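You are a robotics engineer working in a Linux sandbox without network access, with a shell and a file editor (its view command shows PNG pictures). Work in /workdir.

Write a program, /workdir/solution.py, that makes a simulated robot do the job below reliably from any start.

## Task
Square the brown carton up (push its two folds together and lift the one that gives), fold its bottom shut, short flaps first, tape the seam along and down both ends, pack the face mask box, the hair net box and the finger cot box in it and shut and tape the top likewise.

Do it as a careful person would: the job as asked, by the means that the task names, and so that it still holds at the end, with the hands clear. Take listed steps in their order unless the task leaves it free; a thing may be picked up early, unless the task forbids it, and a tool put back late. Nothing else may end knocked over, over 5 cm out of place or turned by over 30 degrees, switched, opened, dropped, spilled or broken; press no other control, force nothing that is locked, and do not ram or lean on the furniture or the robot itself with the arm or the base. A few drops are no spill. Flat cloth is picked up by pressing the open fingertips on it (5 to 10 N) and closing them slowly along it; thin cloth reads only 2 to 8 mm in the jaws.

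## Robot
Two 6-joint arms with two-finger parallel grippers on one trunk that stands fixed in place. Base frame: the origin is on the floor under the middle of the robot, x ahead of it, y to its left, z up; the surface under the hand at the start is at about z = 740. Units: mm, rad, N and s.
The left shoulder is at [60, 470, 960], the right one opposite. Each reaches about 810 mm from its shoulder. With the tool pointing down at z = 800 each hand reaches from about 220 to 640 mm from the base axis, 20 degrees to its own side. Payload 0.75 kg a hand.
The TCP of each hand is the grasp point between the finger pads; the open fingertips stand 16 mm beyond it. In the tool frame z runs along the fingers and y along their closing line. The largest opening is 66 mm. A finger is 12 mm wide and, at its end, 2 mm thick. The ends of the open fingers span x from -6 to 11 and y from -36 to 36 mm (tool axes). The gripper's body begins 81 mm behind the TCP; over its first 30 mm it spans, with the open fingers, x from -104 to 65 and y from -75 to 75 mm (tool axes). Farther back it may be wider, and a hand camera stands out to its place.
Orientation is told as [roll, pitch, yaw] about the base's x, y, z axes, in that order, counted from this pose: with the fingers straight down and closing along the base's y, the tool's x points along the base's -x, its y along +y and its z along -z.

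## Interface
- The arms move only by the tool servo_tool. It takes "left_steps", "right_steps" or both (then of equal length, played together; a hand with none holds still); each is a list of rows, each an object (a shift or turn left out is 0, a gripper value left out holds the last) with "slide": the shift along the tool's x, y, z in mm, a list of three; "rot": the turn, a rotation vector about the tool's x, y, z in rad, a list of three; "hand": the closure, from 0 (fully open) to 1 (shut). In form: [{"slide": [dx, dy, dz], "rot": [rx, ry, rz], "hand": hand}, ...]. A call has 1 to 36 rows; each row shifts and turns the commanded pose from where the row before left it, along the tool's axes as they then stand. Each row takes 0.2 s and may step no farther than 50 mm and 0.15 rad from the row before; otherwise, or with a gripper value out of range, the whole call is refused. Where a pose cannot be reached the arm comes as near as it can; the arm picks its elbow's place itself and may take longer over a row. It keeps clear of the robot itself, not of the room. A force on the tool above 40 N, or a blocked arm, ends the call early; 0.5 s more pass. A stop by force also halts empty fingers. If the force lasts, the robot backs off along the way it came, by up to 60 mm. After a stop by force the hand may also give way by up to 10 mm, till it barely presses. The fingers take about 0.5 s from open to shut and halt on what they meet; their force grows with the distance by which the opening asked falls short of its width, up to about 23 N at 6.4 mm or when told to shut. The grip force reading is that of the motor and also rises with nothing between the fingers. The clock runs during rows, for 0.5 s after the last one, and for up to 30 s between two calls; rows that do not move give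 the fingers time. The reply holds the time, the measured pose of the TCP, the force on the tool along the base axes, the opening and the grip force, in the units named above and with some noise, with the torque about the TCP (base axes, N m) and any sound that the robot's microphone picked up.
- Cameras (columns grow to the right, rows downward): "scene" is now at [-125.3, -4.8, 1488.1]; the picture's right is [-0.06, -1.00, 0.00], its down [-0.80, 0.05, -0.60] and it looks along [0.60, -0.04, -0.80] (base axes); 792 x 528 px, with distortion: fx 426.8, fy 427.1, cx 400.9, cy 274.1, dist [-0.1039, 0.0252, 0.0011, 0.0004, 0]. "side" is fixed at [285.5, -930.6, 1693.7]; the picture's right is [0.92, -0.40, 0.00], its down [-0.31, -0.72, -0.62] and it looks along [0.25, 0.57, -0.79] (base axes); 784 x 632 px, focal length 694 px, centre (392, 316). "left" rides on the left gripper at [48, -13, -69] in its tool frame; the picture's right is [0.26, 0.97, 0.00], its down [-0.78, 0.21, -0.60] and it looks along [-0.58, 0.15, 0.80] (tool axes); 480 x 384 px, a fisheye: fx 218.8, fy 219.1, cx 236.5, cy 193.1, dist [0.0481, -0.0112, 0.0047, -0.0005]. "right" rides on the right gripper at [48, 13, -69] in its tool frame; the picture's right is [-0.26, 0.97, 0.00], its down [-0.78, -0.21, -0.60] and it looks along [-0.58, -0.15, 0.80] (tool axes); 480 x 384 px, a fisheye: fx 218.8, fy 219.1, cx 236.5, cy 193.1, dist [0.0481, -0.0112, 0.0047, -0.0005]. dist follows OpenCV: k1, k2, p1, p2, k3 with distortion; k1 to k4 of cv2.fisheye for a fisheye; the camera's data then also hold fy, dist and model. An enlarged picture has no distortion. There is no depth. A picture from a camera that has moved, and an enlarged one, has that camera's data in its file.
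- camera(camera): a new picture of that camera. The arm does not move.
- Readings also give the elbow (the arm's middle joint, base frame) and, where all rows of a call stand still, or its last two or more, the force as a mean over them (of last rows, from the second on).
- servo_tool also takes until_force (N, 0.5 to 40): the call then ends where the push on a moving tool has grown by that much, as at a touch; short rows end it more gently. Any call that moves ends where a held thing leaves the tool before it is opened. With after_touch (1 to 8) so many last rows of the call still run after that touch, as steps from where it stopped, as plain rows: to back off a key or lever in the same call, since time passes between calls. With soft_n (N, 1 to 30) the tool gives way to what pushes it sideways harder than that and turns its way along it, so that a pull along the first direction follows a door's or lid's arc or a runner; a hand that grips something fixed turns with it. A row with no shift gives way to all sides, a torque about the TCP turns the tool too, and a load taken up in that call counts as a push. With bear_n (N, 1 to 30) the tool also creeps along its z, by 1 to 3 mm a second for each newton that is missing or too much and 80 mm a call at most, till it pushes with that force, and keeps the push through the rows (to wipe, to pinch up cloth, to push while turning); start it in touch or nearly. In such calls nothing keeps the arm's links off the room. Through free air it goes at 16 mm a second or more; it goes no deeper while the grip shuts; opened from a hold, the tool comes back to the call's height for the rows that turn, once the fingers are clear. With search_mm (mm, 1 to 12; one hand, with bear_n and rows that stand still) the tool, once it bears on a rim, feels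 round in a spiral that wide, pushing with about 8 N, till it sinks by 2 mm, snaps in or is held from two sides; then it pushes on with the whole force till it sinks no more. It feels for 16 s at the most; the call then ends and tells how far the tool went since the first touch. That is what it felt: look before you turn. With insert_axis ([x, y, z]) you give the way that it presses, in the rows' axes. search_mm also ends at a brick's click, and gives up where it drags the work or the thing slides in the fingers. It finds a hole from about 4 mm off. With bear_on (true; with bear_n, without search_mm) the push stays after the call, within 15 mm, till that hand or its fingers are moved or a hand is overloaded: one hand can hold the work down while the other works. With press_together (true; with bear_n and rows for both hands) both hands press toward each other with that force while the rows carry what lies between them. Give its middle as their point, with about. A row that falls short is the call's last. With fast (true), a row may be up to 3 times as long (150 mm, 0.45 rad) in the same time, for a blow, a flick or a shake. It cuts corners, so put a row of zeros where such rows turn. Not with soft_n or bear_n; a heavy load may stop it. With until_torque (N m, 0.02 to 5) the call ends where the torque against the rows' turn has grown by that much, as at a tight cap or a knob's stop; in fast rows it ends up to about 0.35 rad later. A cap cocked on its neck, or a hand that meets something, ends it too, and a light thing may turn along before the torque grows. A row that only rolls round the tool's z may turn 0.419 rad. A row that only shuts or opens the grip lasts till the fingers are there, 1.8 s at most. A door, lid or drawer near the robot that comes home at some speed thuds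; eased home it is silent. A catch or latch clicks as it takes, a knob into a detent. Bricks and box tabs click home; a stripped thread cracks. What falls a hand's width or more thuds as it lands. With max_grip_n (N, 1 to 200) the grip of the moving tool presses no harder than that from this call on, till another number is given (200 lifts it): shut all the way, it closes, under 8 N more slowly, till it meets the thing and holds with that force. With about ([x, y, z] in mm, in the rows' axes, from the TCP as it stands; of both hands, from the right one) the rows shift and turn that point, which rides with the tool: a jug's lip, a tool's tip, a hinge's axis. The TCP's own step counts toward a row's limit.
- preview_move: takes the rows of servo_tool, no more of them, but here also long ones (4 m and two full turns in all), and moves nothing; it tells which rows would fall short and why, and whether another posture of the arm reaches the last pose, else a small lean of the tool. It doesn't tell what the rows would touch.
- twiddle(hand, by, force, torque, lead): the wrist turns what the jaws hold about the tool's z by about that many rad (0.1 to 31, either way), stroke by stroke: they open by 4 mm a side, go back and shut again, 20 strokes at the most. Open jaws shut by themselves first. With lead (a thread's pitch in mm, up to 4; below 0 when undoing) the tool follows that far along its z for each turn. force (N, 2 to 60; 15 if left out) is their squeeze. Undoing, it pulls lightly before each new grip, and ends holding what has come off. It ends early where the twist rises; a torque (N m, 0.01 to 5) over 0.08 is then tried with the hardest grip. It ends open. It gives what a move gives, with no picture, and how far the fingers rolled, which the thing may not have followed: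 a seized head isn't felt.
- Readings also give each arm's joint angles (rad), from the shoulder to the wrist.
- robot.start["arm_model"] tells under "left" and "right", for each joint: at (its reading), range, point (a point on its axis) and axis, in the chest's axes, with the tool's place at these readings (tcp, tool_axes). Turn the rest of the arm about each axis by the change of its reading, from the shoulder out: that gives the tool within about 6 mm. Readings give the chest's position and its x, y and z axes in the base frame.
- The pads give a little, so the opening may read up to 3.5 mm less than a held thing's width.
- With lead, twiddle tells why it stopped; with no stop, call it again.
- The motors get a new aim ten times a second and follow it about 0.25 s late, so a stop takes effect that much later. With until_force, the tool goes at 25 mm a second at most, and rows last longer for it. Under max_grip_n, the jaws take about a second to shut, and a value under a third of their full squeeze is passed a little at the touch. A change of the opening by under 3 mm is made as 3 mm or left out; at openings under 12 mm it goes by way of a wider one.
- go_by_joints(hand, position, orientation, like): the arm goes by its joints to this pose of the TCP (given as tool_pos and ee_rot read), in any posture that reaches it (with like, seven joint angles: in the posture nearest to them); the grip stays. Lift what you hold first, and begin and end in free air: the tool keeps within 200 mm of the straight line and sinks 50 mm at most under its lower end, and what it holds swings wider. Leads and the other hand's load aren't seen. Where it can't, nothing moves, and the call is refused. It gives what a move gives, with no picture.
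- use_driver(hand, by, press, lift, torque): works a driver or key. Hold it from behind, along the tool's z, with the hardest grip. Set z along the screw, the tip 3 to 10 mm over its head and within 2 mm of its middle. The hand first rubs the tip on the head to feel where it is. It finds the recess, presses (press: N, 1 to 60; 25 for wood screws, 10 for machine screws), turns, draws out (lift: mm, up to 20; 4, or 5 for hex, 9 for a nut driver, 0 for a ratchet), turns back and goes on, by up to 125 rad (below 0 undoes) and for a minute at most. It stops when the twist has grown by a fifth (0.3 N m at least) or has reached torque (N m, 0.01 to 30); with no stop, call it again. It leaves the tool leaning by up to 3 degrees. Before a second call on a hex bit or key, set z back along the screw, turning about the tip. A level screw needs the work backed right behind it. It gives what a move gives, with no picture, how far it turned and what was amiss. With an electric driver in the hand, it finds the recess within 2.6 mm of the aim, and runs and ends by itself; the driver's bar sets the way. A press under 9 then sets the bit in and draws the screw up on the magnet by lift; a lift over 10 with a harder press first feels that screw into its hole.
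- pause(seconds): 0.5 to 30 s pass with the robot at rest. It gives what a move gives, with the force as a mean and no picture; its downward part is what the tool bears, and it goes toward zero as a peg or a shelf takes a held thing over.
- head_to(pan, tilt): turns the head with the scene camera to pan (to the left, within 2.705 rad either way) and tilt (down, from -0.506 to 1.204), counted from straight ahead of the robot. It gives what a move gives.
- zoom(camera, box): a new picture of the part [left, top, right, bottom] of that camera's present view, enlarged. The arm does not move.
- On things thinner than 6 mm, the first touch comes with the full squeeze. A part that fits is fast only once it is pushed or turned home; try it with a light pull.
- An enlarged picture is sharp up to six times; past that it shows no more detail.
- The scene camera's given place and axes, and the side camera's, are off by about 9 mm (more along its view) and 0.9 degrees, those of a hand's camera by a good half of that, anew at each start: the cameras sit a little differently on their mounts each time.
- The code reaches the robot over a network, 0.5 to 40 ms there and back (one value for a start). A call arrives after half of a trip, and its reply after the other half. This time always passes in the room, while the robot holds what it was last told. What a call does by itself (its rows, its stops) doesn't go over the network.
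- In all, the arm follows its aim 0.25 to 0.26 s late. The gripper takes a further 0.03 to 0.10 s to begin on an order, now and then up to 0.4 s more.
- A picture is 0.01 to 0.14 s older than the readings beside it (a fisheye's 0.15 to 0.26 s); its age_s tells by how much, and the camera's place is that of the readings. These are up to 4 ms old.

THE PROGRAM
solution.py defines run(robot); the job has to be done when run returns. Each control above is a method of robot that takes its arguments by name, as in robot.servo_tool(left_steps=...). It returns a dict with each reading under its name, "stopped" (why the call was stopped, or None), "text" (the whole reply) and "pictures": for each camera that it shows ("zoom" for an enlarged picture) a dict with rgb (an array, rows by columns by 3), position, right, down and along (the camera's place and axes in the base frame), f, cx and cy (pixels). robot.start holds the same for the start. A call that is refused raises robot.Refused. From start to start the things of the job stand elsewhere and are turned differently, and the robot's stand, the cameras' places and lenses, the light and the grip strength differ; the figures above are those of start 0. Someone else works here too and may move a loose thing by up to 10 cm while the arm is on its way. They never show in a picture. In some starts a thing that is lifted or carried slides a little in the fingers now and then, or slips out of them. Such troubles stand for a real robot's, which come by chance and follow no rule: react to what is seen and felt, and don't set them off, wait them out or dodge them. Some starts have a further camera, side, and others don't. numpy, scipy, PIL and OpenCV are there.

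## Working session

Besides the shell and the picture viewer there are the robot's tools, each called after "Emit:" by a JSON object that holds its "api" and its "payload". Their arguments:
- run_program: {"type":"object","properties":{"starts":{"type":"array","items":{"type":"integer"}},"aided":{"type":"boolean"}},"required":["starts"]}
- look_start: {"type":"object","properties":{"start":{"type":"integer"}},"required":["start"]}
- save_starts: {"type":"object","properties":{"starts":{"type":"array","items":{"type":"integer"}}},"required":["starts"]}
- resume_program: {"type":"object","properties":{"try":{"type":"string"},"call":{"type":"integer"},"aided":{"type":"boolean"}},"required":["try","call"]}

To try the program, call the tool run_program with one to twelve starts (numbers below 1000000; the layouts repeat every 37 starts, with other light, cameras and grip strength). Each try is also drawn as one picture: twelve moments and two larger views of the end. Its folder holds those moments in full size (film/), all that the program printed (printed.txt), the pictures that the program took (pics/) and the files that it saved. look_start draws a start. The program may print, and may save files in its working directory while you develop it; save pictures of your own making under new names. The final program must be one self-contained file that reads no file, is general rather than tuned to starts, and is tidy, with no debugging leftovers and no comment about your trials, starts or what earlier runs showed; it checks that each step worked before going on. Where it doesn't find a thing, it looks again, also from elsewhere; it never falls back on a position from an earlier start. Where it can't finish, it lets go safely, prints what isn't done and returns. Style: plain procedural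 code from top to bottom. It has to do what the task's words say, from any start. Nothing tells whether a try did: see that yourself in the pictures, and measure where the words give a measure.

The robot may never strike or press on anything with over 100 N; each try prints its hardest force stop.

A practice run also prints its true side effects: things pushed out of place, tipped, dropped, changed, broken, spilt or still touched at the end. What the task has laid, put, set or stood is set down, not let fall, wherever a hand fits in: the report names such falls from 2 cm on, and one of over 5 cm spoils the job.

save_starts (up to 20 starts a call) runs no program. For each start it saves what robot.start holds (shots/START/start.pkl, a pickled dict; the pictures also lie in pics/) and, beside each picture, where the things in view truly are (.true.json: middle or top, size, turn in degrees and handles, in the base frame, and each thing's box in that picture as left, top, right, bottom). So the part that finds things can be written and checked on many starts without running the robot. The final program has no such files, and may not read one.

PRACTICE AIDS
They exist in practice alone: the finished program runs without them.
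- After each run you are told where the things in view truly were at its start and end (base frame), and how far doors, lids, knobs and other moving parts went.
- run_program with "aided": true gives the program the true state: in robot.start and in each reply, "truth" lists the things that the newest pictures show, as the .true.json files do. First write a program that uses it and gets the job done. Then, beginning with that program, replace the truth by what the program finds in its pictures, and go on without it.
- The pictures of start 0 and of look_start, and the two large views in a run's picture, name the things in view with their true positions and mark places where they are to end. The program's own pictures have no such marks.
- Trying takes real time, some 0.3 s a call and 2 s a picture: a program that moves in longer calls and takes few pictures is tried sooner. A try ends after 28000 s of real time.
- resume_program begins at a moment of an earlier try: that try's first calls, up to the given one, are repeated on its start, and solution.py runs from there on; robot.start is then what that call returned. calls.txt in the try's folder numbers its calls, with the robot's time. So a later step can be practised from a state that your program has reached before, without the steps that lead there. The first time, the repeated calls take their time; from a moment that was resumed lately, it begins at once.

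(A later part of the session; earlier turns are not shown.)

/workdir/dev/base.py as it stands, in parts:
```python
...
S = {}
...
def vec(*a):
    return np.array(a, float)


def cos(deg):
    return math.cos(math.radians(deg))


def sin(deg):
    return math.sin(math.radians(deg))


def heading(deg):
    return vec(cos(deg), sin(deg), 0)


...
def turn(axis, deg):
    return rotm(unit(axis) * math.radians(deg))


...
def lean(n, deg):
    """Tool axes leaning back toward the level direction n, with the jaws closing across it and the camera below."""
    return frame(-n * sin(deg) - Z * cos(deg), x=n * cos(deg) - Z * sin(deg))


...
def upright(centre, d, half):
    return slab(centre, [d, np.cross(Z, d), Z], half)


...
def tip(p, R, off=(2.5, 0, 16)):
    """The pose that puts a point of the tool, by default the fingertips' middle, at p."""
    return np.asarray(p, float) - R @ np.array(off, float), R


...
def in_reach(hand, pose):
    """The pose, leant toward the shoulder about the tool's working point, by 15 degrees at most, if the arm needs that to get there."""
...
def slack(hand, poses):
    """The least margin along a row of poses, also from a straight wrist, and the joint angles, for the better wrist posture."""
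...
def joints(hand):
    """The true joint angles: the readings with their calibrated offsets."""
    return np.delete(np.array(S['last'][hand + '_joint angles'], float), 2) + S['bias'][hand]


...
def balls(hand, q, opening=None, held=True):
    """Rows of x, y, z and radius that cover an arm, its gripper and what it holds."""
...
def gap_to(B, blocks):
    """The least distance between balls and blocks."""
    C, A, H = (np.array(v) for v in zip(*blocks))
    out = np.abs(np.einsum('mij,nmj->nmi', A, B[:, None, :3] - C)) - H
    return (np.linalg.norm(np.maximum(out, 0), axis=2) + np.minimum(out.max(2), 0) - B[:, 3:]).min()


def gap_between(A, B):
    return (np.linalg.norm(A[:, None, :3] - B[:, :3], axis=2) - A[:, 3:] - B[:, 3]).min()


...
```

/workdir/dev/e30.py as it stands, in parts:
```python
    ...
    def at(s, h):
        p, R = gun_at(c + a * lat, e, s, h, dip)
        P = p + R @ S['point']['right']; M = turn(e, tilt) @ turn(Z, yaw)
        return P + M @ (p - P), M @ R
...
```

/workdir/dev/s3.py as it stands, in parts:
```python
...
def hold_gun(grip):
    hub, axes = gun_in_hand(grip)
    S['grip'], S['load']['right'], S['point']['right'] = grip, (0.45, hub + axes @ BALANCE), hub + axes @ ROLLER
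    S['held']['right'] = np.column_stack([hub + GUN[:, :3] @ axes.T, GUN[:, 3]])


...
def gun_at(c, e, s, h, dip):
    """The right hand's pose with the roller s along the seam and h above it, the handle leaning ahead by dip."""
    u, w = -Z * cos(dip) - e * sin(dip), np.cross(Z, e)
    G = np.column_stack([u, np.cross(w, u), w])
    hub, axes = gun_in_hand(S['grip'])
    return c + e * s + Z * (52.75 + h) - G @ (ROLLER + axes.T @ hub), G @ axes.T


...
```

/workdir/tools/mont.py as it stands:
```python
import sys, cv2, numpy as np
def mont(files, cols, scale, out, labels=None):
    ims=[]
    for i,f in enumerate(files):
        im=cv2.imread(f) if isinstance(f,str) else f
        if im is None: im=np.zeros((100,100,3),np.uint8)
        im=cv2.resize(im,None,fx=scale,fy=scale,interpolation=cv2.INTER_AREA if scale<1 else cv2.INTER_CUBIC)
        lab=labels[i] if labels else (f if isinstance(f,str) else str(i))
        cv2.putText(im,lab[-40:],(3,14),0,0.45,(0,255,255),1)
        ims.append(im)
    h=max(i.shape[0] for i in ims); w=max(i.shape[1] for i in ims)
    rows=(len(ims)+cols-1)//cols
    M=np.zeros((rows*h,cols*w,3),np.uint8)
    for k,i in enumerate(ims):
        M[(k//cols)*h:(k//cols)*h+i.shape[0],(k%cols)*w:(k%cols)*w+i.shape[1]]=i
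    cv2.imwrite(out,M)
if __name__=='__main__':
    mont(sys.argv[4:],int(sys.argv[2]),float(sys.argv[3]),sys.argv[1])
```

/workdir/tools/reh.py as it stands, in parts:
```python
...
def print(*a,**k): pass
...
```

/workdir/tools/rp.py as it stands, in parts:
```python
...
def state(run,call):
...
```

View /workdir/view/m.png

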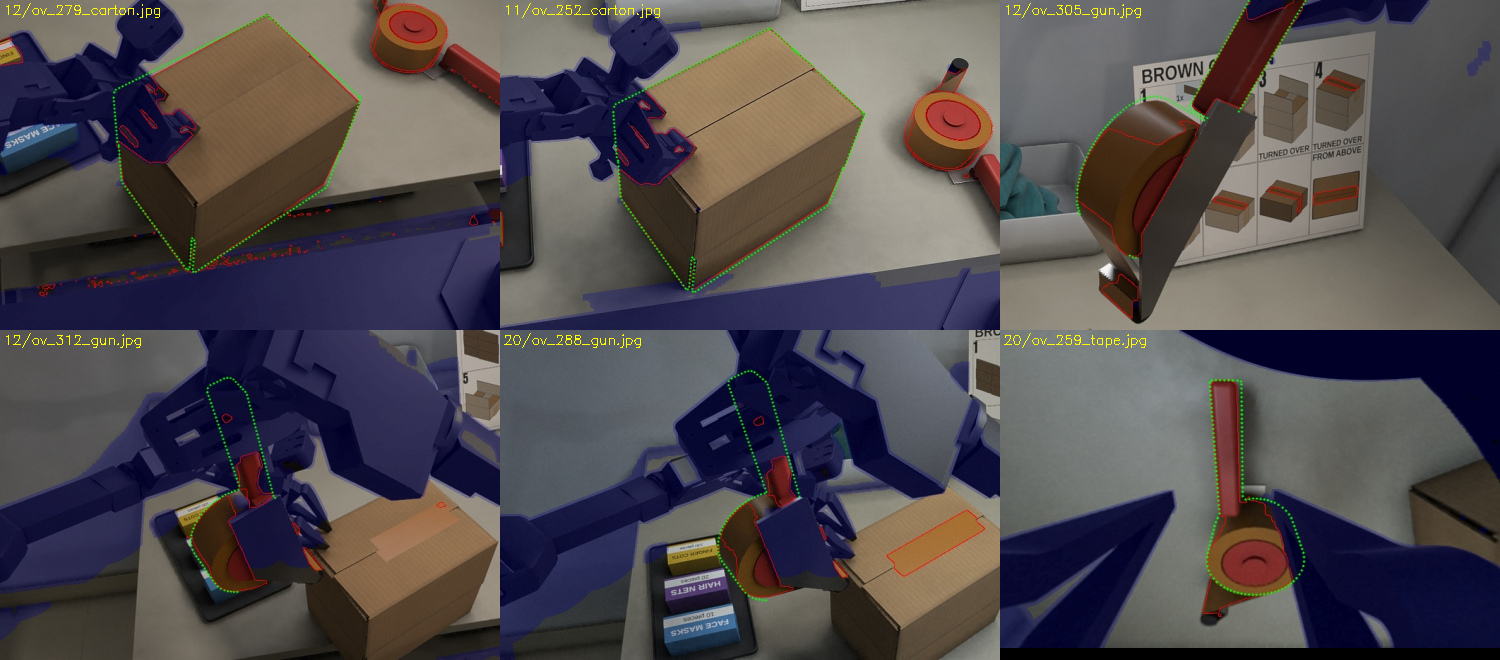

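```bash
cd /workdir && cat > /tmp/a.py <<'EOF'
exec(open('/workdir/tools/rp.py').read())
GUN=vec(*[(29*cos(d),29*sin(d),0,32) for d in range(0,360,60)],(60,-40,0,34),(105,-50,0,30),*[(u,-27,0,19) for u in (-70,-100,-170)])
state('083_start25',359); hold_gun(S['grip'])
A,B=balls('left',joints('left')),balls('right',joints('right'))
D=np.linalg.norm(A[:,None,:3]-B[:,:3],axis=2)-A[:,3:]-B[:,3]; print([(np.unravel_index(k,D.shape),D.flat[k].round()) for k in np.argsort(D,axis=None)[:4]],len(A),len(B))
for c,e in [(vec(360,-200,876),heading(-63)),(vec(360,-200,793),heading(-66)),(vec(400,-215,793),heading(-66))]:
    a=np.cross(Z,e)
    poses=[gun_at(c+a*12,e,*s) for s in ((60,60,30),(-100,70,0),(-165,45,-8),(-165,-46,-8),(-115,-46,-8),(-115,0,-8),(-104,11,10),(-60,11,10),(-20,11,10),(20,11,10),(70,11,10),(126,11,10),(145,42,84),(125,-46,84))]
    least,way=slack('right',poses); print('right',least)
    RB=np.vstack([balls('right',q,22) for q in way]); res=[]
    for s in (-88,-60,-30,0):
      for off in (58,70):
        for az in (20,30,40,50,60,70):
          for tilt in (35,45,55,65,75):
            for roll in (0,90,180,270):
                R=lean(-e*cos(az)+a*sin(az),tilt)@turn(Z,roll); at=tip(c+e*s+a*off+Z*55,R)
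                l,w=slack('left',[at])
                if l<0.1: continue
                L=balls('left',w[0],16 if roll%180==0 else 0)
                far=np.linalg.norm(in_reach('left',at)[0]-at[0])
                res.append((round(gap_between(L,RB)),s,off,az,tilt,roll,round(l,2),round(far),round(gap_to(L[8:],[upright(c,e,(124,89,53))])),w[0].round(1)))
    for r in sorted([r for r in res if r[8]>8],key=lambda r:-r[0])[:10]: print(*r)
EOF
python3 /tmp/a.py | tr -s ' ' | cut -c1-400
```

```text
[((np.int64(6), np.int64(28)), np.float64(-1.0)), ((np.int64(18), np.int64(22)), np.float64(5.0)), ((np.int64(18), np.int64(23)), np.float64(6.0)), ((np.int64(8), np.int64(22)), np.float64(7.0))] 32 43
right 0.26788907138504103
30 -88 70 60 75 90 0.18 0 58 [ 0.7 1. 0.8 -1.8 -1.4 -0.2]
30 -88 70 60 75 270 0.15 0 52 [ 0.7 1.1 0.7 1.3 1.4 -0.2]
29 -88 70 50 65 90 0.38 0 56 [ 0.8 0.8 1. -1.9 -1.1 -0.2]
29 -88 70 50 65 270 0.36 0 53 [ 0.8 0.9 1. 1.2 1.1 -0.1]
29 -88 70 50 75 90 0.34 0 54 [ 0.7 0.9 1.1 -1.7 -1.2 -0.3]
29 -88 70 50 75 270 0.33 0 51 [ 0.7 0.9 1.1 1.4 1.2 -0.3]
29 -88 70 60 55 90 0.22 0 63 [ 0.8 1. 0.6 -2.2 -1.4 0.1]
29 -88 70 60 55 270 0.17 0 57 [0.8 1. 0.5 1. 1.4 0.1]
29 -88 70 60 65 90 0.22 0 60 [ 0.7 1. 0.7 -2. -1.3 -0.1]
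29 -88 70 60 65 270 0.18 0 54 [ 0.7 1. 0.7 1.2 1.4 -0. ]
right 0.30701830236851957
29 -88 70 50 65 90 0.18 0 56 [0.8 1. 0.9 1.3 1.1 2.9]
29 -88 70 50 65 270 0.16 0 53 [ 0.7 1.1 0.9 1.2 1.2 -0.3]
29 -88 70 50 75 90 0.12 0 54 [0.7 1.1 1. 1.5 1.2 2.7]
29 -88 70 50 75 270 0.1 0 51 [ 0.7 1.1 0.9 1.4 1.2 -0.4]
28 -88 70 40 65 270 0.28 0 54 [ 0.8 0.9 1.2 1.4 0.9 -0.4]
28 -88 70 40 75 270 0.23 0 51 [ 0.7 1. 1.2 1.6 1. -0.6]
28 -88 70 50 55 270 0.19 0 57 [ 0.8 1. 0.8 1. 1.1 -0.1]
26 -60 70 40 75 270 0.14 0 26 [ 0.8 1.1 1. 1.6 1. -0.4]
25 -88 70 50 45 270 0.19 0 62 [0.8 1. 0.7 0.8 1.2 0.1]
25 -88 70 50 55 90 0.21 0 59 [ 0.8 1. 0.9 -2.1 -1.1 -0.1]
right 0.19917946905374184
28 -88 70 40 65 270 0.12 0 54 [ 0.7 1.1 0.8 1.3 1. -0.2]
21 -88 70 40 55 270 0.13 0 57 [0.8 1.1 0.7 1. 1. 0.1]
20 -88 70 40 65 0 0.14 0 50 [ 0.7 1.1 0.8 1.3 1. -1.7]
20 -88 70 40 65 180 0.13 0 55 [0.7 1.1 0.9 1.3 1. 1.4]
17 -88 70 30 75 270 0.2 0 50 [ 0.8 1. 1.1 1.7 0.9 -0.5]
16 -88 58 40 65 270 0.15 0 46 [ 0.8 1.1 0.9 1.3 1. -0.2]
16 -88 70 40 55 180 0.14 0 60 [0.8 1.1 0.8 1. 1. 1.6]
15 -60 70 30 75 270 0.1 0 28 [ 0.8 1.1 0.9 1.6 0.9 -0.4]
13 -88 70 40 55 0 0.14 0 52 [ 0.8 1.1 0.7 1. 1. -1.5]
12 -88 70 30 65 270 0.25 0 52 [ 0.8 1. 1.1 1.4 0.8 -0.3]
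```

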